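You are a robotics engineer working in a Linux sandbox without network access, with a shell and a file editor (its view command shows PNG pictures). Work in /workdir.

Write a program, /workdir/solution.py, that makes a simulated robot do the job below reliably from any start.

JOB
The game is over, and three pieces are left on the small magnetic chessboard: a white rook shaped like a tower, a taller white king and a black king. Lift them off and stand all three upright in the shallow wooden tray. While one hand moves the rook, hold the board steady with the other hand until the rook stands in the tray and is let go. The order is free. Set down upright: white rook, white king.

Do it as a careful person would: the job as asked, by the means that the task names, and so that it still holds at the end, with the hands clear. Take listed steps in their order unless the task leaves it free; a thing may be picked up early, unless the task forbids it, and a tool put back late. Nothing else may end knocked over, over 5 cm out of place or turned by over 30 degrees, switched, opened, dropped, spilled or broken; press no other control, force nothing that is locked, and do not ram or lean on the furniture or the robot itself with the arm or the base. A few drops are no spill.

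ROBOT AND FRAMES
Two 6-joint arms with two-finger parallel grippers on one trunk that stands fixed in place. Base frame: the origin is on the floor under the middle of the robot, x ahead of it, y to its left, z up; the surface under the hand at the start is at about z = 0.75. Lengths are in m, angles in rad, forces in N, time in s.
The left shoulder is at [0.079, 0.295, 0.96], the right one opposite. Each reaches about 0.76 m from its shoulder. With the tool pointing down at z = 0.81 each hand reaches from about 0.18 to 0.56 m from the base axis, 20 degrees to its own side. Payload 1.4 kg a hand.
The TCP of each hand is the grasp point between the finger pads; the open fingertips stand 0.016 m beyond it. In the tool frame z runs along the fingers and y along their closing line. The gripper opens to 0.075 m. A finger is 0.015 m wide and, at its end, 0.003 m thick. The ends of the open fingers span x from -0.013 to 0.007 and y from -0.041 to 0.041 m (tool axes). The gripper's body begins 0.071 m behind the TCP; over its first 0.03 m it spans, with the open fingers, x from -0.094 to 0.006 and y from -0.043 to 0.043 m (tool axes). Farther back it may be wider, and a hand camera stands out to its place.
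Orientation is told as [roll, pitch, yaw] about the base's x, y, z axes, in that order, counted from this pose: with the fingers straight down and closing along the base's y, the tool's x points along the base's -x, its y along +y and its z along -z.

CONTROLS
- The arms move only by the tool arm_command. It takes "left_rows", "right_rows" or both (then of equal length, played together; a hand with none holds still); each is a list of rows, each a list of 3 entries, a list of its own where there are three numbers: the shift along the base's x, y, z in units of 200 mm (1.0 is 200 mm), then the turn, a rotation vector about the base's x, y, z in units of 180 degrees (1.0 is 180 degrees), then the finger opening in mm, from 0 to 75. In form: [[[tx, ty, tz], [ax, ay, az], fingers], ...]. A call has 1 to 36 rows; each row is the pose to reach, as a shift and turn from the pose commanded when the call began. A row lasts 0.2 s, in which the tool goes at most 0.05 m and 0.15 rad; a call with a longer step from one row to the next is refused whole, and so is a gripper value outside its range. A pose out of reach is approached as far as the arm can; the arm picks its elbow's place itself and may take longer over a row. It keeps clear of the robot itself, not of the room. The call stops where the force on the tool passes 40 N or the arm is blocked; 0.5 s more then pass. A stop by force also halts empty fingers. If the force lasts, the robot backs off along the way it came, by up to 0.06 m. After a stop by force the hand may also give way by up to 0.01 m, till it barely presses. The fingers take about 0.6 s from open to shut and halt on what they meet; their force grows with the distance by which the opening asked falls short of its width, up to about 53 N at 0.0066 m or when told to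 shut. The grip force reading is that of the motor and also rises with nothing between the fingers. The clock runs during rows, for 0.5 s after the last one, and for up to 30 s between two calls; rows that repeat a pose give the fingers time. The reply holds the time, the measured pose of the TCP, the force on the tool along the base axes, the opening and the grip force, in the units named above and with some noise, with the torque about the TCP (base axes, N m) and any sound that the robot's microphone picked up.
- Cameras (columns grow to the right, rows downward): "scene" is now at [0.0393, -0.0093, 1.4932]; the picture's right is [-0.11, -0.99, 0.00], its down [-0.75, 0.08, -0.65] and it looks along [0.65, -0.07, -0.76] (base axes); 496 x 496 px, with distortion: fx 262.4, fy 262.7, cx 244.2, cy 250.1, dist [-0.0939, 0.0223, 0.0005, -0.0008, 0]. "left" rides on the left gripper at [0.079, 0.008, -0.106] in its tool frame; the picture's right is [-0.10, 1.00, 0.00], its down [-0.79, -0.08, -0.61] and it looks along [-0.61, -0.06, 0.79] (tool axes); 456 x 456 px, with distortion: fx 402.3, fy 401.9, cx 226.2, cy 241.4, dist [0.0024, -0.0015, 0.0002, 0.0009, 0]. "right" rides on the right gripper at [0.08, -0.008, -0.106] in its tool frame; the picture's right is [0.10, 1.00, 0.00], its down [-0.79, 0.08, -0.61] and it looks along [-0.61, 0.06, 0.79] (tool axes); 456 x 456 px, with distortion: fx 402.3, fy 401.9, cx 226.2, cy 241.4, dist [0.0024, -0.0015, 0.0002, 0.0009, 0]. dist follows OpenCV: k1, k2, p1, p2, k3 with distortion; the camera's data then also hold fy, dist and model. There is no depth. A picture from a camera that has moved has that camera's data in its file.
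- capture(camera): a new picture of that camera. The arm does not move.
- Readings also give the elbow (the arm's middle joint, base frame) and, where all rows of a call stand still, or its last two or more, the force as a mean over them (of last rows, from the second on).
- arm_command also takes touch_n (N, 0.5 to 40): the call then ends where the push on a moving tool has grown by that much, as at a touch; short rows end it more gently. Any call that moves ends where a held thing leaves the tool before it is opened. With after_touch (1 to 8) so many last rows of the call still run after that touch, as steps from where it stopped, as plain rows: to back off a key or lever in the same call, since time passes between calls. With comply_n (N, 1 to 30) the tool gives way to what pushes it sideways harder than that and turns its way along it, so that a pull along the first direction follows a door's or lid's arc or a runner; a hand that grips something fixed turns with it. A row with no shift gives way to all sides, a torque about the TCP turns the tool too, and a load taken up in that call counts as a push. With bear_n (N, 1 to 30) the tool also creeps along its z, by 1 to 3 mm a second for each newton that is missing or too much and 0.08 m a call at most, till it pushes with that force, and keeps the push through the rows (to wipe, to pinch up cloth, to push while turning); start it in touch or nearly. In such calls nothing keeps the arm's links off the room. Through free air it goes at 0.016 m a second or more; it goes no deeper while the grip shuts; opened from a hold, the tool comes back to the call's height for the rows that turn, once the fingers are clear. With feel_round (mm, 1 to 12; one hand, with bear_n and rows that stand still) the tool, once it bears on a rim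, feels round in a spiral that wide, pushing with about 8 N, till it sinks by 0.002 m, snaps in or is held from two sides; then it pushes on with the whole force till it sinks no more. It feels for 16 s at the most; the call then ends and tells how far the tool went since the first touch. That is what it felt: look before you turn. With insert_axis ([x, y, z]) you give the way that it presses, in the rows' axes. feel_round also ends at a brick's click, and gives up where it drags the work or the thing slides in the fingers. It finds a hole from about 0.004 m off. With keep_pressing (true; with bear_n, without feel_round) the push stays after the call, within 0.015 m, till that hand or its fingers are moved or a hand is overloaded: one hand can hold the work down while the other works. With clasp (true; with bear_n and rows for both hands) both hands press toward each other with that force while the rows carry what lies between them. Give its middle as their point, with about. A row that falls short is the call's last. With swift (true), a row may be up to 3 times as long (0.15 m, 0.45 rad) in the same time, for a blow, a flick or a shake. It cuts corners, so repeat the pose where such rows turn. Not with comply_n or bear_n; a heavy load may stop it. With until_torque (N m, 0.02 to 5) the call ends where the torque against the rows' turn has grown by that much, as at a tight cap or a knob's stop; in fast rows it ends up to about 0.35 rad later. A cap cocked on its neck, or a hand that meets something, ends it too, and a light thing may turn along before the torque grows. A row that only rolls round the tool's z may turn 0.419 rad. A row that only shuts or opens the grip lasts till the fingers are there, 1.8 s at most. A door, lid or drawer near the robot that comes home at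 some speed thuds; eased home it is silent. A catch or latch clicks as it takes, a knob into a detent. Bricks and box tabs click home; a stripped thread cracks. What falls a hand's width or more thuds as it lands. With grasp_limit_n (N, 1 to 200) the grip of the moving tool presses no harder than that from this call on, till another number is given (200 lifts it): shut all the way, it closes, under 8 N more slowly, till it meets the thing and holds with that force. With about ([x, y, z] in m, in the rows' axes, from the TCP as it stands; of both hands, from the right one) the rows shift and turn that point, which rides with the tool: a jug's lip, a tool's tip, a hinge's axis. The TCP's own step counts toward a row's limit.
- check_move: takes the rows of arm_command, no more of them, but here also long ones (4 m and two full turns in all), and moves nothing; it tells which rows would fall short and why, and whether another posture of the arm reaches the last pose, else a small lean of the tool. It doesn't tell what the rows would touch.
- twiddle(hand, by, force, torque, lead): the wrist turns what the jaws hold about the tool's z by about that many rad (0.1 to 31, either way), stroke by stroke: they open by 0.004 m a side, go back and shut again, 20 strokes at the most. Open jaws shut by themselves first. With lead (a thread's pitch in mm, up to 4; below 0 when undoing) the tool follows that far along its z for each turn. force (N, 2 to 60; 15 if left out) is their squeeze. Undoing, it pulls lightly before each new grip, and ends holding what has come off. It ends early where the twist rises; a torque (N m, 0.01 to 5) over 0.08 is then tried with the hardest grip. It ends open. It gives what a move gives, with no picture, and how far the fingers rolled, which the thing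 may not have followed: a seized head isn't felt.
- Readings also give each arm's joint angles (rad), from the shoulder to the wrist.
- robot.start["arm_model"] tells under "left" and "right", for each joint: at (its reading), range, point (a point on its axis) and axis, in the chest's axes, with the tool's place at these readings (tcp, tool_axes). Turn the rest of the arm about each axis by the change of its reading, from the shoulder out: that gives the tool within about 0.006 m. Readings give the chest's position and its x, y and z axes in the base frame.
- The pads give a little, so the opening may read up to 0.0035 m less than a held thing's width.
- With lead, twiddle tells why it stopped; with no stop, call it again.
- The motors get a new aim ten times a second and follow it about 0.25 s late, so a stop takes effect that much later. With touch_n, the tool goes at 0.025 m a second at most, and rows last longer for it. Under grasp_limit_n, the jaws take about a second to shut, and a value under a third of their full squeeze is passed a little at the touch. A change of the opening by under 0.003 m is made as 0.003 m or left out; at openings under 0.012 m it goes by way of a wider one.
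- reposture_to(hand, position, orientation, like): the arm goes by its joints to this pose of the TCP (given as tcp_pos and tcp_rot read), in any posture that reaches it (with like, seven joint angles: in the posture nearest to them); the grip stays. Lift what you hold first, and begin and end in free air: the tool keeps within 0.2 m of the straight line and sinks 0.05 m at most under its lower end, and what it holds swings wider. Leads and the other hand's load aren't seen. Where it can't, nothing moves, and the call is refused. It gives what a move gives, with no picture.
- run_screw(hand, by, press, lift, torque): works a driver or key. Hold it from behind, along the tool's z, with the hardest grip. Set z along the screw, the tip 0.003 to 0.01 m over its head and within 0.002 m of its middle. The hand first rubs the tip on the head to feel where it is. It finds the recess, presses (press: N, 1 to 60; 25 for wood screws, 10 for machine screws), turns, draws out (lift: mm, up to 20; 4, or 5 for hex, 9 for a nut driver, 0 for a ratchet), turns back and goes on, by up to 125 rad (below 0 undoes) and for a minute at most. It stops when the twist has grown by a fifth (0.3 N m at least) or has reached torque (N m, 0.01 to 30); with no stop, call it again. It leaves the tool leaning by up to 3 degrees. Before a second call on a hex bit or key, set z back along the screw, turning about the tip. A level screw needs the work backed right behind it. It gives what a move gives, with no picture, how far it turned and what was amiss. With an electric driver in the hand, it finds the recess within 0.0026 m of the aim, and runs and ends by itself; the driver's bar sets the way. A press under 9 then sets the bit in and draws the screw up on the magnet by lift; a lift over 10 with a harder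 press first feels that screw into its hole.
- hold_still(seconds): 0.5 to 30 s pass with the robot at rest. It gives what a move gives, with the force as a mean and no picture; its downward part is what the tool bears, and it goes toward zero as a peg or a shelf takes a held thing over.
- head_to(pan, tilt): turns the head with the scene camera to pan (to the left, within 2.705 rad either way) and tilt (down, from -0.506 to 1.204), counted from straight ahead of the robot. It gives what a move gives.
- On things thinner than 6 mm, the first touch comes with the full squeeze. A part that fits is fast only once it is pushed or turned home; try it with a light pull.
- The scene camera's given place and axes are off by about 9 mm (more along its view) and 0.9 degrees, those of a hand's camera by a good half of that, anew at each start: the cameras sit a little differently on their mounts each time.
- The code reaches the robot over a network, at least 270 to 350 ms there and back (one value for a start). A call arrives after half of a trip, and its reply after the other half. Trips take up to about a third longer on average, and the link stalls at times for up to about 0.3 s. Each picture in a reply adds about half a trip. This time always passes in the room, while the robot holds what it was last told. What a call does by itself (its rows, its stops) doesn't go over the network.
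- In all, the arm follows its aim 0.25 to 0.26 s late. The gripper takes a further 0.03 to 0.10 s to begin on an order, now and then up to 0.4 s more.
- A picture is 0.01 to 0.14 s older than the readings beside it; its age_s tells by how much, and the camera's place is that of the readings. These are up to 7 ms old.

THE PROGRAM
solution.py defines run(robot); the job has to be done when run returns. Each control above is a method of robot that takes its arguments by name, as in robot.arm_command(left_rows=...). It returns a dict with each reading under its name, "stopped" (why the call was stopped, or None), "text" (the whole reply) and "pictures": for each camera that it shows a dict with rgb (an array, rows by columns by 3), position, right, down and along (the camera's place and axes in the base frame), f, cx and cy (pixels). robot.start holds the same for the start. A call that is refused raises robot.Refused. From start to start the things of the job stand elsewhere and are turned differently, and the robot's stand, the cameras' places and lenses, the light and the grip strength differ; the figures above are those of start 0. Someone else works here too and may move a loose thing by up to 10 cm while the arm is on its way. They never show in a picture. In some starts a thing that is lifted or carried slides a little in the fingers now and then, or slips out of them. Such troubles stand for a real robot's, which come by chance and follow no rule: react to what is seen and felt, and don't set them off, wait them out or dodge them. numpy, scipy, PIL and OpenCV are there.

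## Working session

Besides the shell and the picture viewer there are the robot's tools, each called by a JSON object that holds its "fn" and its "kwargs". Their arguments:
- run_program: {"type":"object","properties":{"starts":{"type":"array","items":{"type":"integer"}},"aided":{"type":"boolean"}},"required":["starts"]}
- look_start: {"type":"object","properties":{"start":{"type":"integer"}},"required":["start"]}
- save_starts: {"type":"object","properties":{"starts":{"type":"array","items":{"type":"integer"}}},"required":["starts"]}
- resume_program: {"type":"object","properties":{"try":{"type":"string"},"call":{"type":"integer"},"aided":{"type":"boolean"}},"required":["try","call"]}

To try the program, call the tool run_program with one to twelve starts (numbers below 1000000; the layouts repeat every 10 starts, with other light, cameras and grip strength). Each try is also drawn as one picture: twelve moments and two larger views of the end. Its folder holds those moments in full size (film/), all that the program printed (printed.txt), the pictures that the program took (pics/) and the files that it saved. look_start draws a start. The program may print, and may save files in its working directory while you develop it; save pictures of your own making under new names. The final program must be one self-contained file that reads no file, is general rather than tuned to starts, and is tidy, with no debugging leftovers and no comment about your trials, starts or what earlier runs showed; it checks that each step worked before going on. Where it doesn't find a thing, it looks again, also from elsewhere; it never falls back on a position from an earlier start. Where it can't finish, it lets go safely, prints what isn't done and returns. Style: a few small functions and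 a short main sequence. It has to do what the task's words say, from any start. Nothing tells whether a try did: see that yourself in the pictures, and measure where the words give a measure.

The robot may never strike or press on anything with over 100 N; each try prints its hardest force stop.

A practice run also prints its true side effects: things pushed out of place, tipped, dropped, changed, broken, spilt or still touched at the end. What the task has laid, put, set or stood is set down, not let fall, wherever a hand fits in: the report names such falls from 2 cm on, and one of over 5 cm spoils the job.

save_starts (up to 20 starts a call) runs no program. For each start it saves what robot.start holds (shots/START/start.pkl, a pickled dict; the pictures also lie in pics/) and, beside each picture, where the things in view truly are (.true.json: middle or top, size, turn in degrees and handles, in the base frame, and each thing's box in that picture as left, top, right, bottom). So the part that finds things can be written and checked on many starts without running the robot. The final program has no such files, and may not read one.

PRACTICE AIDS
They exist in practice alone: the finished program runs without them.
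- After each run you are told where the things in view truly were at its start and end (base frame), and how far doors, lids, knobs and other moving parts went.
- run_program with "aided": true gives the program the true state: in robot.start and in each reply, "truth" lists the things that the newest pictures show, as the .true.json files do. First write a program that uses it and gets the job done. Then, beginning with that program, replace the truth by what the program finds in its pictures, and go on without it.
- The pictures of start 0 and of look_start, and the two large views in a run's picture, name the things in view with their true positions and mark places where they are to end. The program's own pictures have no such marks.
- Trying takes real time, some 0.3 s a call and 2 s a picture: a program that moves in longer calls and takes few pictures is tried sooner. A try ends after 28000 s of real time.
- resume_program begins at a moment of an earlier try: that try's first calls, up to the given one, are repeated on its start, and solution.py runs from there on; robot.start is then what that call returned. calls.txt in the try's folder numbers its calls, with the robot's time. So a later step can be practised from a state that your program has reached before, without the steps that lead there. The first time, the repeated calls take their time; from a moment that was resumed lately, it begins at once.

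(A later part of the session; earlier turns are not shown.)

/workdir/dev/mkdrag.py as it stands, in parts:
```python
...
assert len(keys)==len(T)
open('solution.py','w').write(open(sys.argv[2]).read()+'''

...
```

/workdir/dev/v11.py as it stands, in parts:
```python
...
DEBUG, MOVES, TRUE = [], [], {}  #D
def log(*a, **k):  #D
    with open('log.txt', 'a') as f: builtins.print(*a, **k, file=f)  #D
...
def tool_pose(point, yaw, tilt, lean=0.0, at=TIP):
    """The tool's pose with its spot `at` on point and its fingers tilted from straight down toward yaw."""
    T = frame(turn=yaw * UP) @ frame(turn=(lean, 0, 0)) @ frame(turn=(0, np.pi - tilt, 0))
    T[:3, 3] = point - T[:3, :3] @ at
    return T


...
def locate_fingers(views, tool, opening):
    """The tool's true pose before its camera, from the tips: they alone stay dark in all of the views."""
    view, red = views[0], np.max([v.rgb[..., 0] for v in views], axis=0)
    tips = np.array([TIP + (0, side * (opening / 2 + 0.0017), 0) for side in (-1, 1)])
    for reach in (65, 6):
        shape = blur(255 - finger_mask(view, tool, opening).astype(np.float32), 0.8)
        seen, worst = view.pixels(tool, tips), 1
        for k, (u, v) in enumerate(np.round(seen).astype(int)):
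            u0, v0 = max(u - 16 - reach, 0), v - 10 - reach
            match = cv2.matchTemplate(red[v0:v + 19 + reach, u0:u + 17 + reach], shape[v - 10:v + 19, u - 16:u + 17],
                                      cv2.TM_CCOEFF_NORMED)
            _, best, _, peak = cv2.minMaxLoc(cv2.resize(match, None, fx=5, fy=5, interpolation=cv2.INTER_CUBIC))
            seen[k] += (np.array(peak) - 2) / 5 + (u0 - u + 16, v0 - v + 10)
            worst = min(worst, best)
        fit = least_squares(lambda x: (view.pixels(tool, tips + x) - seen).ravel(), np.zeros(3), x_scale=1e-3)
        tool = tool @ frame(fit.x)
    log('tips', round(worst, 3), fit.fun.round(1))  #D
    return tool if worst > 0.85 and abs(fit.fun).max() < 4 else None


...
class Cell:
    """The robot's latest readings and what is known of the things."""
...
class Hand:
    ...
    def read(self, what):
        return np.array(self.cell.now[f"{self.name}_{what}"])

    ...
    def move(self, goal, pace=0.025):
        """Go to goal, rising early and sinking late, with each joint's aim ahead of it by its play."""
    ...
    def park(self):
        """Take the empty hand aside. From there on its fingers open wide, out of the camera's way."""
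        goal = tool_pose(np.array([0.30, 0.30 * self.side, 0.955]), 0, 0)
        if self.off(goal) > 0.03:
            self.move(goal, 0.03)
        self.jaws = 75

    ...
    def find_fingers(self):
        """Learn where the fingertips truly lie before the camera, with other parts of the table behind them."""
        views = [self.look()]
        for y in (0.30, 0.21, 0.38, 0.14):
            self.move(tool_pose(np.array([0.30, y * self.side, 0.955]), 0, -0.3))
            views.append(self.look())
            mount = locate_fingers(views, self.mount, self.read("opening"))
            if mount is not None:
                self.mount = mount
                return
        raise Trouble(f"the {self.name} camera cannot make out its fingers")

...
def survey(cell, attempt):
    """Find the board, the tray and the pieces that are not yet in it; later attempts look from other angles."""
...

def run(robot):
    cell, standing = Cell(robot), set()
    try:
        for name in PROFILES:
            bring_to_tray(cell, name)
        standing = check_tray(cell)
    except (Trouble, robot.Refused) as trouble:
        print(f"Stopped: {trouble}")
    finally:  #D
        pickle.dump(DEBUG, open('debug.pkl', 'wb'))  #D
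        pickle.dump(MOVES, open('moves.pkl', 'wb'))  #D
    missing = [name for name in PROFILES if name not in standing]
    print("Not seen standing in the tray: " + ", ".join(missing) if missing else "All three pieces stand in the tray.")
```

```bash
cd /workdir; python3 - <<'EOF'
s=open('dev/v11.py').read()
a='''        for y in (0.30, 0.21, 0.38, 0.14):
            self.move(tool_pose(np.array([0.30, y * self.side, 0.955]), 0, -0.3))
'''
b='''        for x, y in ((0.26, 0.3), (0.26, 0.21), (0.26, 0.38), (0.33, 0.15)):
            self.move(tool_pose(np.array([x, y * self.side, 0.89]), 0, 0))
'''
assert a in s
s=s.replace(a,b).replace("return tool if worst > 0.85 and","return tool if worst > 0.88 and")
open('dev/v11.py','w').write(s)
a=s.index('def run(robot):')
open('solution.py','w').write(s[:a]+'''def run(robot):
    cell = Cell(robot)
    try:
        survey(cell, 0)
        global locate_fingers
        true = locate_fingers
        def never(views, *a):
            true(views[-1:], *a)
        locate_fingers = never
        for hand in cell.hands:
            hand.mount = hand.read_mount
            try:
                hand.find_fingers()
            except Trouble as t:
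                log(t)
            hand.park()
    finally:
        pickle.dump(DEBUG, open('debug.pkl', 'wb'))
''')
EOF
```

```text
(no output)
```

{"fn": "run_program", "kwargs": {"starts": [514,424,428,421], "aided": true}}

```text
start 514: the program ran to its end; ended at 87 s after 40 calls; force stops 0; side effects: none; picture: runs/037_start514/film.png
truly, at the start (base frame, m): white rook middle [0.496, -0.004, 0.77], turned -98.0 degrees; folding chessboard middle [0.516, 0.05, 0.755], turned -90.0 degrees; piece tray top [0.423, -0.241, 0.754], turned -13.0 degrees; black king middle [0.542, -0.004, 0.773], turned -90.0 degrees; white king middle [0.542, 0.027, 0.773], turned -90.0 degrees; wooden piece tray middle [0.423, -0.241, 0.757], turned -13.0 degrees; clock start and pause key middle [0.415, -0.352, 0.767], slid to -0.0 (shut 0.0, open 0.002); clock lever middle [0.458, -0.37, 0.8], turned to 3.5 degrees (shut -4.0, open 4.0); clock plus one minute key middle [0.415, -0.376, 0.767], slid to -0.0 (shut 0.0, open 0.002); chess clock middle [0.445, -0.37, 0.773], turned -90.0 degrees; white serial lead middle [0.537, -0.228, 0.755]; white jack plug middle [0.515, -0.314, 0.754], turned 9.0 degrees; far chessboard half middle [0.585, 0.05, 0.758], turned to -0.0 degrees (shut 180.0, open 0.0); beige serial lead middle [0.608, -0.184, 0.754]; grey serial plug middle [0.606, -0.148, 0.766], turned -47.0 degrees; serial link tester middle [0.612, -0.349, 0.763], turned -90.0 degrees
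truly, at the end (base frame, m): folding chessboard middle [0.516, 0.05, 0.755], turned -90.0 degrees; piece tray top [0.423, -0.241, 0.754], turned -13.0 degrees; white king middle [0.542, 0.027, 0.773], turned -90.0 degrees; clock start and pause key middle [0.415, -0.352, 0.767], slid to -0.0 (shut 0.0, open 0.002); clock lever middle [0.458, -0.37, 0.8], turned to 3.5 degrees (shut -4.0, open 4.0); clock plus one minute key middle [0.415, -0.376, 0.767], slid to -0.0 (shut 0.0, open 0.002); wooden piece tray middle [0.423, -0.241, 0.757], turned -13.0 degrees; chess clock middle [0.445, -0.37, 0.773], turned -90.0 degrees; white jack plug middle [0.515, -0.314, 0.754], turned 9.0 degrees; white serial lead middle [0.537, -0.228, 0.755]; carton lid middle [0.599, 0.374, 0.833], turned to -0.0 degrees (shut 0.0, open 150.0); tester ping key middle [0.597, -0.334, 0.777], slid to -0.0 (shut 0.0, open 0.002); tester clear key middle [0.597, -0.376, 0.777], slid to -0.0 (shut 0.0, open 0.002); white carton middle [0.599, 0.38, 0.791], turned -90.0 degrees; serial link tester middle [0.612, -0.349, 0.763], turned -90.0 degrees; mug middle [0.46, 0.61, 0.797], turned 110.0 degrees
truly, parts that move: clock start and pause key slides from 0 (shut) to 2 (open) mm: -0 at the start, -0 to -0 on the way, -0 at the end; clock lever turns from -4 (shut) to 4 (open) degrees: 3.5 at the start, 3.5 to 3.5 on the way, 3.5 at the end; clock plus one minute key slides from 0 (shut) to 2 (open) mm: -0 at the start, -0 to -0 on the way, -0 at the end; far chessboard half turns from 180 (shut) to 0 (open) degrees: -0 at the start, -0 to -0 on the way, -0 at the end; carton lid turns from 0 (shut) to 150 (open) degrees: -0 at the start, -0 to -0 on the way, -0 at the end; clock reset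 key slides from 0 (shut) to 2 (open) mm: -0 at the start, -0 to -0 on the way, -0 at the end; tester ping key slides from 0 (shut) to 2 (open) mm: -0 at the start, -0 to -0 on the way, -0 at the end; tester clear key slides from 0 (shut) to 2 (open) mm: -0 at the start, -0 to -0 on the way, -0 at the end

start 424: the program ran to its end; ended at 81 s after 40 calls; force stops 0; side effects: none; picture: runs/037_start424/film.png
truly, at the start (base frame, m): white rook middle [0.496, -0.004, 0.77], turned -98.0 degrees; folding chessboard middle [0.516, 0.05, 0.755], turned -90.0 degrees; piece tray top [0.423, -0.241, 0.754], turned -13.0 degrees; black king middle [0.542, -0.004, 0.773], turned -90.0 degrees; white king middle [0.542, 0.027, 0.773], turned -90.0 degrees; wooden piece tray middle [0.423, -0.241, 0.757], turned -13.0 degrees; clock start and pause key middle [0.415, -0.352, 0.767], slid to -0.0 (shut 0.0, open 0.002); clock lever middle [0.458, -0.37, 0.8], turned to 3.5 degrees (shut -4.0, open 4.0); white serial lead middle [0.537, -0.228, 0.755]; chess clock middle [0.445, -0.37, 0.773], turned -90.0 degrees; far chessboard half middle [0.585, 0.05, 0.758], turned to -0.0 degrees (shut 180.0, open 0.0); white jack plug middle [0.515, -0.314, 0.754], turned 9.0 degrees; grey serial plug middle [0.606, -0.148, 0.766], turned -47.0 degrees; beige serial lead middle [0.608, -0.184, 0.754]; yellow gender changer middle [0.637, -0.12, 0.766], turned -47.0 degrees; carton lid middle [0.599, 0.374, 0.833], turned to -0.0 degrees (shut 0.0, open 150.0)
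truly, at the end (base frame, m): folding chessboard middle [0.516, 0.05, 0.755], turned -90.0 degrees; piece tray top [0.423, -0.241, 0.754], turned -13.0 degrees; white king middle [0.542, 0.027, 0.773], turned -90.0 degrees; clock start and pause key middle [0.415, -0.352, 0.767], slid to -0.0 (shut 0.0, open 0.002); clock lever middle [0.458, -0.37, 0.8], turned to 3.5 degrees (shut -4.0, open 4.0); clock plus one minute key middle [0.415, -0.376, 0.767], slid to -0.0 (shut 0.0, open 0.002); clock reset key middle [0.415, -0.4, 0.767], slid to -0.0 (shut 0.0, open 0.002); wooden piece tray middle [0.423, -0.241, 0.757], turned -13.0 degrees; chess clock middle [0.445, -0.37, 0.773], turned -90.0 degrees; white jack plug middle [0.515, -0.314, 0.754], turned 9.0 degrees; white serial lead middle [0.537, -0.228, 0.755]; carton lid middle [0.599, 0.374, 0.833], turned to -0.0 degrees (shut 0.0, open 150.0); tester ping key middle [0.597, -0.334, 0.777], slid to -0.0 (shut 0.0, open 0.002); tester clear key middle [0.597, -0.376, 0.777], slid to -0.0 (shut 0.0, open 0.002); white carton middle [0.599, 0.38, 0.791], turned -90.0 degrees; serial link tester middle [0.612, -0.349, 0.763], turned -90.0 degrees
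truly, parts that move: clock start and pause key slides from 0 (shut) to 2 (open) mm: -0 at the start, -0 to -0 on the way, -0 at the end; clock lever turns from -4 (shut) to 4 (open) degrees: 3.5 at the start, 3.5 to 3.5 on the way, 3.5 at the end; far chessboard half turns from 180 (shut) to 0 (open) degrees: -0 at the start, -0 to -0 on the way, -0 at the end; carton lid turns from 0 (shut) to 150 (open) degrees: -0 at the start, -0 to -0 on the way, -0 at the end; tester clear key slides from 0 (shut) to 2 (open) mm: -0 at the start, -0 to -0 on the way, -0 at the end; clock plus one minute key slides from 0 (shut) to 2 (open) mm: -0 at the start, -0 to -0 on the way, -0 at the end; clock reset key slides from 0 (shut) to 2 (open) mm: -0 at the start, -0 to -0 on the way, -0 at the end; tester ping key slides from 0 (shut) to 2 (open) mm: -0 at the start, -0 to -0 on the way, -0 at the end

start 428: the program ran to its end; ended at 85 s after 40 calls; force stops 0; side effects: none; picture: runs/037_start428/film.png
truly, at the start (base frame, m): folding chessboard middle [0.516, 0.1, 0.755], turned -90.0 degrees; piece tray top [0.343, -0.052, 0.754], turned -71.0 degrees; white king middle [0.542, 0.077, 0.773], turned -90.0 degrees; wooden piece tray middle [0.343, -0.052, 0.757], turned -71.0 degrees; white serial lead middle [0.537, -0.178, 0.755]; clock lever middle [0.458, -0.32, 0.8], turned to 3.5 degrees (shut -4.0, open 4.0); chess clock middle [0.445, -0.32, 0.773], turned -90.0 degrees; white jack plug middle [0.515, -0.264, 0.754], turned 9.0 degrees; grey serial plug middle [0.606, -0.098, 0.766], turned -47.0 degrees; beige serial lead middle [0.608, -0.134, 0.754]; yellow gender changer middle [0.637, -0.07, 0.766], turned -47.0 degrees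; far chessboard half middle [0.585, 0.1, 0.758], turned to -0.0 degrees (shut 180.0, open 0.0); thin wire offcut middle [0.64, 0.014, 0.75]; round power plug middle [0.679, -0.004, 0.814], turned -90.0 degrees; beige serial plug middle [0.661, -0.042, 0.761], turned -90.0 degrees; relay board middle [0.673, -0.108, 0.758], turned -110.0 degrees
truly, at the end (base frame, m): folding chessboard middle [0.516, 0.1, 0.755], turned -90.0 degrees; piece tray top [0.343, -0.052, 0.754], turned -71.0 degrees; white king middle [0.542, 0.077, 0.773], turned -90.0 degrees; clock lever middle [0.458, -0.32, 0.8], turned to 3.5 degrees (shut -4.0, open 4.0); clock start and pause key middle [0.415, -0.302, 0.767], slid to -0.0 (shut 0.0, open 0.002); clock plus one minute key middle [0.415, -0.326, 0.767], slid to -0.0 (shut 0.0, open 0.002); clock reset key middle [0.415, -0.35, 0.767], slid to -0.0 (shut 0.0, open 0.002); chess clock middle [0.445, -0.32, 0.773], turned -90.0 degrees; white jack plug middle [0.515, -0.264, 0.754], turned 9.0 degrees; wooden piece tray middle [0.343, -0.052, 0.757], turned -71.0 degrees; white serial lead middle [0.537, -0.178, 0.755]; carton lid middle [0.598, 0.424, 0.833], turned to -0.0 degrees (shut 0.0, open 150.0); tester ping key middle [0.597, -0.284, 0.777], slid to -0.0 (shut 0.0, open 0.002); tester clear key middle [0.597, -0.326, 0.777], slid to -0.0 (shut 0.0, open 0.002); kitchen scale middle [0.505, -0.52, 0.759], turned -90.0 degrees; serial link tester middle [0.612, -0.299, 0.763], turned -90.0 degrees
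truly, parts that move: clock lever turns from -4 (shut) to 4 (open) degrees: 3.5 at the start, 3.5 to 3.5 on the way, 3.5 at the end; far chessboard half turns from 180 (shut) to 0 (open) degrees: -0 at the start, -0 to -0 on the way, -0 at the end; carton lid turns from 0 (shut) to 150 (open) degrees: -0 at the start, -0 to -0 on the way, -0 at the end; clock start and pause key slides from 0 (shut) to 2 (open) mm: -0 at the start, -0 to -0 on the way, -0 at the end; clock plus one minute key slides from 0 (shut) to 2 (open) mm: -0 at the start, -0 to -0 on the way, -0 at the end; clock reset key slides from 0 (shut) to 2 (open) mm: -0 at the start, -0 to -0 on the way, -0 at the end; tester ping key slides from 0 (shut) to 2 (open) mm: -0 at the start, -0 to -0 on the way, -0 at the end; tester clear key slides from 0 (shut) to 2 (open) mm: -0 at the start, -0 to -0 on the way, -0 at the end

start 421: the program ran to its end; ended at 86 s after 40 calls; force stops 0; side effects: none; picture: runs/037_start421/film.png
truly, at the start (base frame, m): white rook middle [0.646, 0.096, 0.77], turned -98.0 degrees; folding chessboard middle [0.666, 0.15, 0.755], turned -90.0 degrees; piece tray top [0.478, -0.063, 0.754], turned -158.0 degrees; black king middle [0.692, 0.096, 0.773], turned -90.0 degrees; white king middle [0.692, 0.127, 0.773], turned -90.0 degrees; wooden piece tray middle [0.478, -0.063, 0.757], turned -158.0 degrees; far chessboard half middle [0.735, 0.15, 0.758], turned to -0.0 degrees (shut 180.0, open 0.0); chess clock middle [0.595, -0.27, 0.773], turned -90.0 degrees
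truly, at the end (base frame, m): white rook middle [0.646, 0.096, 0.77], turned -98.0 degrees; folding chessboard middle [0.666, 0.15, 0.755], turned -90.0 degrees; piece tray top [0.478, -0.063, 0.754], turned -158.0 degrees; black king middle [0.692, 0.096, 0.773], turned -90.0 degrees; white king middle [0.692, 0.127, 0.773], turned -90.0 degrees; clock reset key middle [0.565, -0.3, 0.767], slid to -0.0 (shut 0.0, open 0.002); clock plus one minute key middle [0.565, -0.276, 0.767], slid to -0.0 (shut 0.0, open 0.002); clock start and pause key middle [0.565, -0.252, 0.767], slid to -0.0 (shut 0.0, open 0.002); clock lever middle [0.608, -0.27, 0.8], turned to 3.5 degrees (shut -4.0, open 4.0); chess clock middle [0.595, -0.27, 0.773], turned -90.0 degrees; wooden piece tray middle [0.478, -0.063, 0.757], turned -158.0 degrees; kitchen scale middle [0.655, -0.47, 0.759], turned -90.0 degrees
truly, parts that move: far chessboard half turns from 180 (shut) to 0 (open) degrees: -0 at the start, -0 to -0 on the way, -0 at the end; clock lever turns from -4 (shut) to 4 (open) degrees: 3.5 at the start, 3.5 to 3.5 on the way, 3.5 at the end; clock reset key slides from 0 (shut) to 2 (open) mm: -0 at the start, -0 to -0 on the way, -0 at the end; clock plus one minute key slides from 0 (shut) to 2 (open) mm: -0 at the start, -0 to -0 on the way, -0 at the end; clock start and pause key slides from 0 (shut) to 2 (open) mm: -0 at the start, -0 to -0 on the way, -0 at the end
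```

```bash
cd /workdir; ls runs | tail -5; grep -h "tips\|pieces" runs/037*/log.txt | head -40; python3 dev/strip.py dev/v11.py solution.py; wc -l solution.py
```

```text
036_start519
037_start421
037_start424
037_start428
037_start514
tips 0.993 [ 0.1  0.9 -0.1 -0.9]
tips 0.988 [ 0.1 -0.7 -0.1  0.7]
pieces {'white rook': (0.56, [-54.0, -54.0]), 'black king': (0.56, [-8.4, -54.4]), 'white king': (0.46, [-7.2, -22.8])} [1.58, 1.46]
tips 0.993 [ 0.1  0.8 -0.1 -0.8]
tips 0.992 [ 0.1  0.8 -0.1 -0.8]
tips 0.995 [ 0.1  0.8 -0.1 -0.8]
tips 0.994 [ 0.1  0.8 -0.1 -0.8]
tips 0.989 [ 0.1 -0.7 -0.1  0.7]
tips 0.989 [ 0.1 -0.8 -0.1  0.8]
tips 0.989 [ 0.1 -0.7 -0.1  0.7]
tips 0.8 [ 0.1 -0.7 -0.1  0.7]
tips 0.986 [ 0.  0. -0. -0.]
tips 0.996 [ 0.  -0.1 -0.   0.1]
pieces {'white rook': (0.92, [-54.4, -53.6]), 'black king': (0.45, [-8.0, -54.4]), 'white king': (0.95, [-7.6, -23.2])} [2.32, 2.21]
tips 0.991 [ 0.  0. -0. -0.]
tips 0.991 [ 0.  0. -0. -0.]
tips 0.991 [ 0.   0.1 -0.  -0.1]
tips 0.989 [ 0.  0. -0. -0.]
tips 0.994 [ 0.  -0.3 -0.   0.3]
tips 0.992 [ 0.  -0.1 -0.   0.1]
tips 0.996 [ 0.  -0.3 -0.   0.3]
tips 0.856 [ 0.1 -0.9 -0.1  0.9]
tips 0.981 [ 0.1  1.5 -0.1 -1.5]
tips 0.993 [-0.1  1.   0.1 -1. ]
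pieces {'white king': (0.72, [-7.6, -22.8]), 'black king': (0.47, [-8.4, -54.0]), 'white rook': (0.47, [-54.0, -53.2])} [1.6, 1.65]
tips 0.976 [ 0.1  1.5 -0.1 -1.5]
tips 0.967 [ 0.1  1.5 -0.1 -1.5]
tips 0.993 [ 0.1  1.4 -0.1 -1.4]
tips 0.978 [ 0.1  1.6 -0.1 -1.6]
tips 0.992 [-0.1  1.   0.1 -1. ]
tips 0.989 [-0.1  0.9  0.1 -0.9]
tips 0.993 [-0.1  1.   0.1 -1. ]
tips 0.924 [-0.1  1.2  0.1 -1.2]
tips 0.995 [ 0.   0.3 -0.  -0.3]
tips 0.993 [-0.   0.1  0.  -0.1]
pieces {'white rook': (0.91, [-54.0, -54.0]), 'black king': (0.47, [-8.0, -54.4]), 'white king': (1.05, [-7.6, -23.2])} [2.43, 2.43]
tips 0.994 [ 0.   0.3 -0.  -0.3]
tips 0.997 [ 0.   0.3 -0.  -0.3]
tips 0.998 [ 0.   0.4 -0.  -0.4]
tips 0.998 [ 0.   0.4 -0.  -0.4]
leftover log(
990 lines
990 solution.py
```

```bash
cd /workdir; sed -n 1,340p solution.py
```

```text
"""Lift the three chess pieces off the magnetic board and stand them upright in the wooden tray.

The scene camera finds board and tray roughly. The hand cameras measure them closely, which also tells
each hand its true height and tilt. Poses are 4 x 4 matrices; lengths are in m, angles in rad.
"""
import cv2
import numpy as np
from numpy.linalg import inv, norm
from scipy.ndimage import map_coordinates
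from scipy.optimize import least_squares
from scipy.spatial.transform import Rotation

# The things of the job. A piece's profile lists its radius against height.
TABLE_Z = 0.75
SURFACE = {"board": 0.011, "tray": 0.004}
SQUARE, BOARD_HALF = 0.0155, 0.067
TRAY_HALF, TRAY_CORNER = np.array([0.0545, 0.032]), 0.009
ROOK = [(0, 5.9), (2, 5.9), (3, 5), (4, 4.6), (5, 3.6), (8, 3), (12.5, 2.5), (13.5, 3.4), (18, 3.7)]
KING = [(0, 6.1), (2, 6.1), (3, 5), (4, 4.7), (5, 3.6), (8, 2.7), (13.5, 2), (14.5, 3.2), (15.2, 2.1), (19, 2.6),
        (19.8, 1), (23.5, 1)]
PROFILES = {name: np.array(shape) / 1000 for name, shape in
            (("white rook", ROOK), ("black king", KING), ("white king", KING))}

# How the tray's wall looks in any light: on its near or far side, the picture gets brighter or redder from one
# spot to another. Spots are given in mm outward from the wall's outer face and up from the tray's floor.
TRAY_STEPS = [("near", "bright", (0, 6.5), (-1.7, 9.5)), ("near", "bright", (-4, 11.5), (-2, 9.5)),
              ("near", "bright", (0, -2.5), (3, -4)), ("near", "red", (-2.5, 10), (0, 7)),
              ("far", "bright", (-3.5, 6.5), (-1.5, 9.5)), ("far", "bright", (-3.5, 7.5), (-2.2, 9.4)),
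              ("far", "red", (-3.5, 8), (0.4, 10.9))]

# The robot. FINGER lists cross sections (z, back x, inner y, outer y); PLAY is the angle that joint friction swallows.
TIP = np.array([0.006, 0, 0.016])
FINGER = [(0.016, -0.005, 0.0005, 0.003), (0.004, -0.015, 0.0008, 0.005), (-0.011, -0.024, 0.001, 0.0072),
          (-0.053, -0.05, 0.003, 0.024), (-0.07, -0.06, 0.003, 0.024)]
PLAY = np.array([3.5, 15.5, 9, 9.5, 4.5, 5.5]) / 1000
STIFFNESS = np.array([80, 80, 80, 40, 10, 10])

LIFT = 0.03  # how high a piece is carried
ROW_END = 0.028  # how far the outer pieces stand from the tray's middle
TURNS = np.array([0, -0.3, 0.3, -0.6, 0.6])  # headings of a hand, counted from the line of its arm
OUTLOOKS = [(0.73, 0), (0.65, 0.35), (0.95, 0)]  # dips and swings from which a camera looks the board over
UP = np.array([0, 0, 1.0])


class Trouble(Exception):
    """A step did not work."""


# ---------------------------------------------------------------- geometry

def frame(shift=(0, 0, 0), turn=(0, 0, 0)):
    T = np.eye(4)
    T[:3, :3] = cv2.Rodrigues(np.array(turn, float))[0]
    T[:3, 3] = shift
    return T


def apply(T, points):
    return np.asarray(points) @ T[:3, :3].T + T[:3, 3]


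def between(A, B):
    """The shift and the turn that lead from pose A to pose B."""
    return np.r_[B[:3, 3] - A[:3, 3], Rotation.from_matrix(B[:3, :3] @ A[:3, :3].T).as_rotvec()]


def moved(T, shift, turn=(0, 0, 0)):
    out = frame(turn=turn) @ T
    out[:3, 3] = T[:3, 3] + shift
    return out


def tool_pose(point, yaw, tilt, lean=0.0, at=TIP):
    """The tool's pose with its spot `at` on point and its fingers tilted from straight down toward yaw."""
    T = frame(turn=yaw * UP) @ frame(turn=(lean, 0, 0)) @ frame(turn=(0, np.pi - tilt, 0))
    T[:3, 3] = point - T[:3, :3] @ at
    return T


def heading(vector):
    return np.arctan2(vector[1], vector[0])


def toward(yaw):
    return np.array([np.cos(yaw), np.sin(yaw), 0])


def unit(vectors):
    return vectors / norm(vectors, axis=-1, keepdims=True)


def grid(centre, half, step):
    d = np.arange(-half, half + step / 2, step)
    return np.asarray(centre) + np.stack(np.meshgrid(d, d, 0, indexing="ij"), -1).reshape(-1, 3)


def ramp(x, low, high):
    return np.clip((x - low) / (high - low), 0, 1)


def best_of(options):
    """The option with the highest score, which is its first entry."""
    return max(options, key=lambda option: option[0])


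# ---------------------------------------------------------------- pictures

class View:
    """An undistorted picture. A pose handed to its methods leads from a thing's frame to the camera's."""

    def __init__(self, picture):
        f = picture["f"]
        self.K = np.array([[f, 0, picture["cx"]], [0, picture.get("fy", f), picture["cy"]], [0, 0, 1]])
        distortion = np.array(picture.get("dist", np.zeros(5)))
        self.rgb = cv2.undistort(np.ascontiguousarray(picture["rgb"]), self.K, distortion).astype(np.float32)
        self.grey = self.rgb.mean(2)
        axes = np.column_stack([picture["right"], picture["down"], picture["along"]])
        self.pose = frame(picture["position"], Rotation.from_matrix(axes).as_rotvec())
        self.hidden = np.zeros(self.grey.shape, bool)

    def pixels(self, pose, points):
        h = apply(pose, points) @ self.K.T
        return h[..., :2] / np.maximum(h[..., 2:], 1e-3)

    def sample(self, image, pose, points):
        """The image's values at these points; nan outside the picture and behind the fingers."""
        if image.ndim == 3:
            return np.stack([self.sample(image[..., c], pose, points) for c in range(3)], -1)
        uv = self.pixels(pose, points)
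        return map_coordinates(np.where(self.hidden, np.nan, image), [uv[..., 1], uv[..., 0]], order=1, cval=np.nan)

    def on_plane(self, pose):
        """Where each pixel's ray meets the xy plane of this pose."""
        v, u = np.indices(self.grey.shape)
        h = np.dstack([u, v, np.ones_like(u)]) @ inv(self.K @ pose[:3, [0, 1, 3]]).T
        return h[..., :2] / np.maximum(h[..., 2:], 1e-6)


def blur(image, sigma):
    return cv2.GaussianBlur(image, (0, 0), sigma)


def widened(mask, pixels):
    return cv2.dilate(np.uint8(mask), np.ones((2 * pixels + 1,) * 2)) > 0


def match_from_above(view, height, features, patterns):
    """How well patterns match features of the table seen from above, and at which pose in the base frame."""
    x, y = np.mgrid[0.18:0.92:0.002, -0.5:0.5:0.002]
    points = np.dstack([x, y, np.full_like(x, TABLE_Z + height)])
    uv = view.pixels(inv(view.pose), points).astype(np.float32)
    images = np.float32(features(cv2.remap(view.rgb, uv, None, cv2.INTER_CUBIC).clip(0, 255)))
    window, options = grid((0, 0, 0), 0.09, 0.002).reshape(91, 91, 3), []
    for yaw in np.radians(np.arange(-90, 90, 2)):
        x, y, _ = np.moveaxis(apply(frame(turn=-yaw * UP), window), 2, 0)
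        score = np.mean([cv2.filter2D(image, -1, pattern, borderType=cv2.BORDER_CONSTANT)
                         for image, pattern in zip(images, patterns(x, y))], axis=0)
        k = np.unravel_index(score.argmax(), score.shape)
        options.append((score[k], frame(points[k], yaw * UP)))
    return best_of(options)


# ---------------------------------------------------------------- seeing the fingers

def finger_corners(opening):
    return np.array([[[(x, side * (opening / 2 + y), z) for x in (TIP[0], back) for y in (inner, outer)]
                      for z, back, inner, outer in FINGER] for side in (-1, 1)])


def finger_mask(view, tool, opening):
    mask = np.zeros(view.grey.shape, np.uint8)
    for finger in np.round(16 * view.pixels(tool, finger_corners(opening))).astype(np.int32):
        for section in zip(finger, finger[1:]):
            cv2.fillConvexPoly(mask, cv2.convexHull(np.vstack(section)), 255, cv2.LINE_AA, 4)
    return mask


def locate_fingers(views, tool, opening):
    """The tool's true pose before its camera, from the tips: they alone stay dark in all of the views."""
    view, red = views[0], np.max([v.rgb[..., 0] for v in views], axis=0)
    tips = np.array([TIP + (0, side * (opening / 2 + 0.0017), 0) for side in (-1, 1)])
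    for reach in (65, 6):
        shape = blur(255 - finger_mask(view, tool, opening).astype(np.float32), 0.8)
        seen, worst = view.pixels(tool, tips), 1
        for k, (u, v) in enumerate(np.round(seen).astype(int)):
            u0, v0 = max(u - 16 - reach, 0), v - 10 - reach
            match = cv2.matchTemplate(red[v0:v + 19 + reach, u0:u + 17 + reach], shape[v - 10:v + 19, u - 16:u + 17],
                                      cv2.TM_CCOEFF_NORMED)
            _, best, _, peak = cv2.minMaxLoc(cv2.resize(match, None, fx=5, fy=5, interpolation=cv2.INTER_CUBIC))
            seen[k] += (np.array(peak) - 2) / 5 + (u0 - u + 16, v0 - v + 10)
            worst = min(worst, best)
        fit = least_squares(lambda x: (view.pixels(tool, tips + x) - seen).ravel(), np.zeros(3), x_scale=1e-3)
        tool = tool @ frame(fit.x)
    return tool if worst > 0.88 and abs(fit.fun).max() < 4 else None


# ---------------------------------------------------------------- seeing the board

def squares(count):
    """The centres of count x count squares, and their colours (1 light, -1 dark)."""
    rank, file = np.indices((count, count))
    return np.dstack([rank - (count - 1) / 2, file - (count - 1) / 2, 0 * rank]) * SQUARE, 1 - 2 * ((rank + file) % 2)


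def find_board(view):
    """How clearly the scene camera sees the board, and its rough pose."""
    def contrast(rgb):
        return [np.tanh((rgb[..., 2] - blur(rgb[..., 2], 6)) / 15)]

    def checker(x, y):
        wave = np.sin(np.pi * x / SQUARE) * np.sin(np.pi * y / SQUARE) * (np.maximum(abs(x), abs(y)) < 4 * SQUARE)
        return [wave / abs(wave).sum()]

    return match_from_above(view, SURFACE["board"], contrast, checker)


def align_board(view, board):
    """Swing a rough pose about the camera till its squares fall on light and dark ones."""
    centres, light = squares(8)
    image = blur(view.grey, 1.0)
    shifts = np.mgrid[-75:76:3, -75:76:3].reshape(2, -1).T
    options = []
    for yaw in np.radians([-8, -4, 0, 4, 8]):
        for pitch in np.radians([-4, 0, 4]):
            trial = moved(board @ frame(turn=yaw * UP), 0, (pitch, 0, 0))
            uv = np.round(view.pixels(trial, centres)).astype(int) + shifts[:, None, None]
            g = image[uv[..., 1].clip(0, len(image) - 1), uv[..., 0].clip(0, len(image.T) - 1)] * light
            score = sum(np.tanh(pair / 50).sum((1, 2)) for pair in (g[:, 1:] + g[:, :-1], g[:, :, 1:] + g[:, :, :-1]))
            options.append((score.max(), trial, shifts[score.argmax()]))
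    _, board, shift = best_of(options)
    ray = inv(view.K) @ np.r_[view.pixels(board, (0, 0, 0)) + shift, 1]
    return frame(turn=Rotation.align_vectors([ray], [board[:3, 3]])[0].as_rotvec()) @ board


def recount_squares(view, board):
    """Shift a pose by whole squares till the chequered area ends where the board's does."""
    centres, light = squares(14)
    colour = view.sample(np.log(view.rgb + 15), board, centres[:, :, None] + grid((0, 0, 0), SQUARE / 4, SQUARE / 4))
    pale, dark = (np.nanmedian(colour[3:11, 3:11][light[3:11, 3:11] == sign], axis=(0, 1)) for sign in (1, -1))
    off = colour - np.where(light[..., None, None] > 0, pale, dark)
    alike = (abs(off.mean(3)) < 0.4 * (pale - dark).mean()) & (abs(off[..., 0] - off[..., 2]) < 0.25)
    votes = np.where(np.isfinite(off[..., 0]), alike - 0.6, 0).mean(2)
    _, i, j = max((votes[i:i + 8, j:j + 8].sum(), i, j) for i in range(7) for j in range(i % 2, 7, 2))
    return board @ frame(((i - 3) * SQUARE, (j - 3) * SQUARE, 0))


def fit_squares(view, board):
    """Refine a pose by the edges between the squares. Returns it, and the share of the edges in view that it meets."""
    centres, light = squares(8)
    points = np.r_[(centres[1:] + centres[:-1]).reshape(-1, 3), (centres[:, 1:] + centres[:, :-1]).reshape(-1, 3)] / 2
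    to_light = np.repeat(np.eye(3)[:2], 56, axis=0) * np.r_[light[1:].ravel(), light[:, 1:].ravel()][:, None]
    across, along = 0.4 * SQUARE * to_light, 0.25 * SQUARE * np.cross(to_light, UP)
    t, s = np.linspace(-1, 1, 21), np.linspace(-1, 1, 5)
    patches = points[:, None, None] + t[:, None, None] * across[:, None, None] + s[:, None] * along[:, None, None]
    for slack in (1.6, 1, 0.5, 0.3, 0.3):
        slope = np.diff(view.sample(view.grey, board, patches).mean(2))
        rise = slope.sum(1)
        clean = (rise > 20) & (abs(slope).sum(1) < 1.35 * rise)
        if clean.sum() < 25:
            return board, 0
        weight = slope[clean].clip(0) ** 2
        offset = weight @ (t[1:] + t[:-1]) / 2 / weight.sum(1)
        seen = view.pixels(board, points[clean] + offset[:, None] * across[clean])

        def misfit(x):
            """In pixels; x[6] is how far overexposure swells the light squares."""
            trial = board @ frame(x[:3] / 1000, x[3:6] / 100)
            at = view.pixels(trial, points[clean])
            line, miss = unit(view.pixels(trial, points[clean] + along[clean]) - at), seen - at
            return line[:, 0] * miss[:, 1] - line[:, 1] * miss[:, 0] - x[6]

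        fit = least_squares(misfit, np.zeros(7), loss="cauchy", f_scale=slack)
        board = board @ frame(fit.x[:3] / 1000, fit.x[3:6] / 100)
    return board, (abs(fit.fun) < 0.8).sum() / max(np.isfinite(rise).sum(), 50)


def locate_board(view, guess):
    """The board's pose before the camera, or None if its squares do not show."""
    for rough in (False, True):
        board = align_board(view, guess) if rough else guess
        for _ in range(3):
            fitted, share = fit_squares(view, board)
            if share < 0.25:
                break
            board = recount_squares(view, fitted)
            if np.allclose(board, fitted) and share > 0.5:
                return board
    return None


# ---------------------------------------------------------------- seeing the tray

def find_tray(view):
    """How clearly the scene camera sees the tray, and its rough pose."""
    def wood_and_lines(rgb):
        """Wood is of a warm colour, yellower and darker than what lies around; the wall shows as a dark line."""
        colour, red = np.log(blur(rgb, 0.7) + 10), np.log(rgb[..., 0] + 10)
        change = colour - np.log(cv2.medianBlur(np.uint8(rgb), 91) + 10.0)
        warm = ramp(colour @ (1, -1, 0), 0, 0.04) * ramp(colour @ (1, 0, -1), 0, 0.1)
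        wood = warm * ramp(change @ (-1, 1.7, -0.7), 0, 0.06) * ramp(-change[..., 0], -0.02, 0.06)
        return wood, np.tanh((blur(red, 4) - blur(red, 1)) / 0.05) / 2

    def floor_and_wall(x, y):
        out = np.maximum(abs(x) - TRAY_HALF[0], abs(y) - TRAY_HALF[1])
        bands = [(out > low) & (out < high) for low, high in ((-1, 0), (0.005, 0.02), (-0.004, 0.002), (0.004, 0.012))]
        floor, around, wall, beside = (band / band.sum() for band in bands)
        return floor - 1.6 * around, wall - beside

    score, wall = match_from_above(view, SURFACE["tray"] + 0.004, wood_and_lines, floor_and_wall)
    return score, moved(wall, -0.004 * UP)


def wall_steps(view, looks, tray, shifts, count):
    """How well each of TRAY_STEPS shows (-1 to 1) at count places round the tray, for each shift of its pose."""
    ring = np.array([toward(yaw)[:2] for yaw in np.linspace(0, 2 * np.pi, count, endpoint=False)])
    ring *= TRAY_HALF / abs(ring).max(1, keepdims=True)
    core = ring.clip(TRAY_CORNER - TRAY_HALF, TRAY_HALF - TRAY_CORNER)
    out = unit(ring - core)
    sides = np.where(((inv(tray)[:2, 3] - ring) * out).sum(1) > 0, "near", "far")
    steps = []
    for side, look, *spots in TRAY_STEPS:
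        rings = (np.c_[core + (TRAY_CORNER + r) * out, np.full(count, z)] for r, z in np.divide(spots, 1000))
        low, high = (view.sample(looks[look], tray, points[sides == side] + shifts[:, None]) for points in rings)
        steps.append(np.tanh(high - low))
    return np.hstack(steps)


def locate_tray(view, guess):
    """The tray's pose before the camera, or None. It is sought near the guess and, if moved, far round it."""
    def search(tray, reach, step, turns, heights, sigma=0.8, count=64, unseen=0.55):
        colour = np.log(blur(view.rgb, sigma) + 8)
        overexposed = colour[..., 0] > np.log(255)
        looks = {"bright": colour @ (2.5, 2.5, 2.5), "red": np.where(overexposed, np.nan, colour @ (13, -15, 4))}
        ray = inv(tray)[:3, 3] / inv(tray)[2, 3]
        shifts = np.vstack([grid(height / 1000 * ray, reach, step) for height in heights])
        strain = (apply(inv(guess) @ tray, shifts)[:, 2] / 0.035) ** 2
        options = []
        for turn in np.radians(turns):
            trial = tray @ frame(turn=turn * UP)
            steps = wall_steps(view, looks, trial, shifts, count)
```

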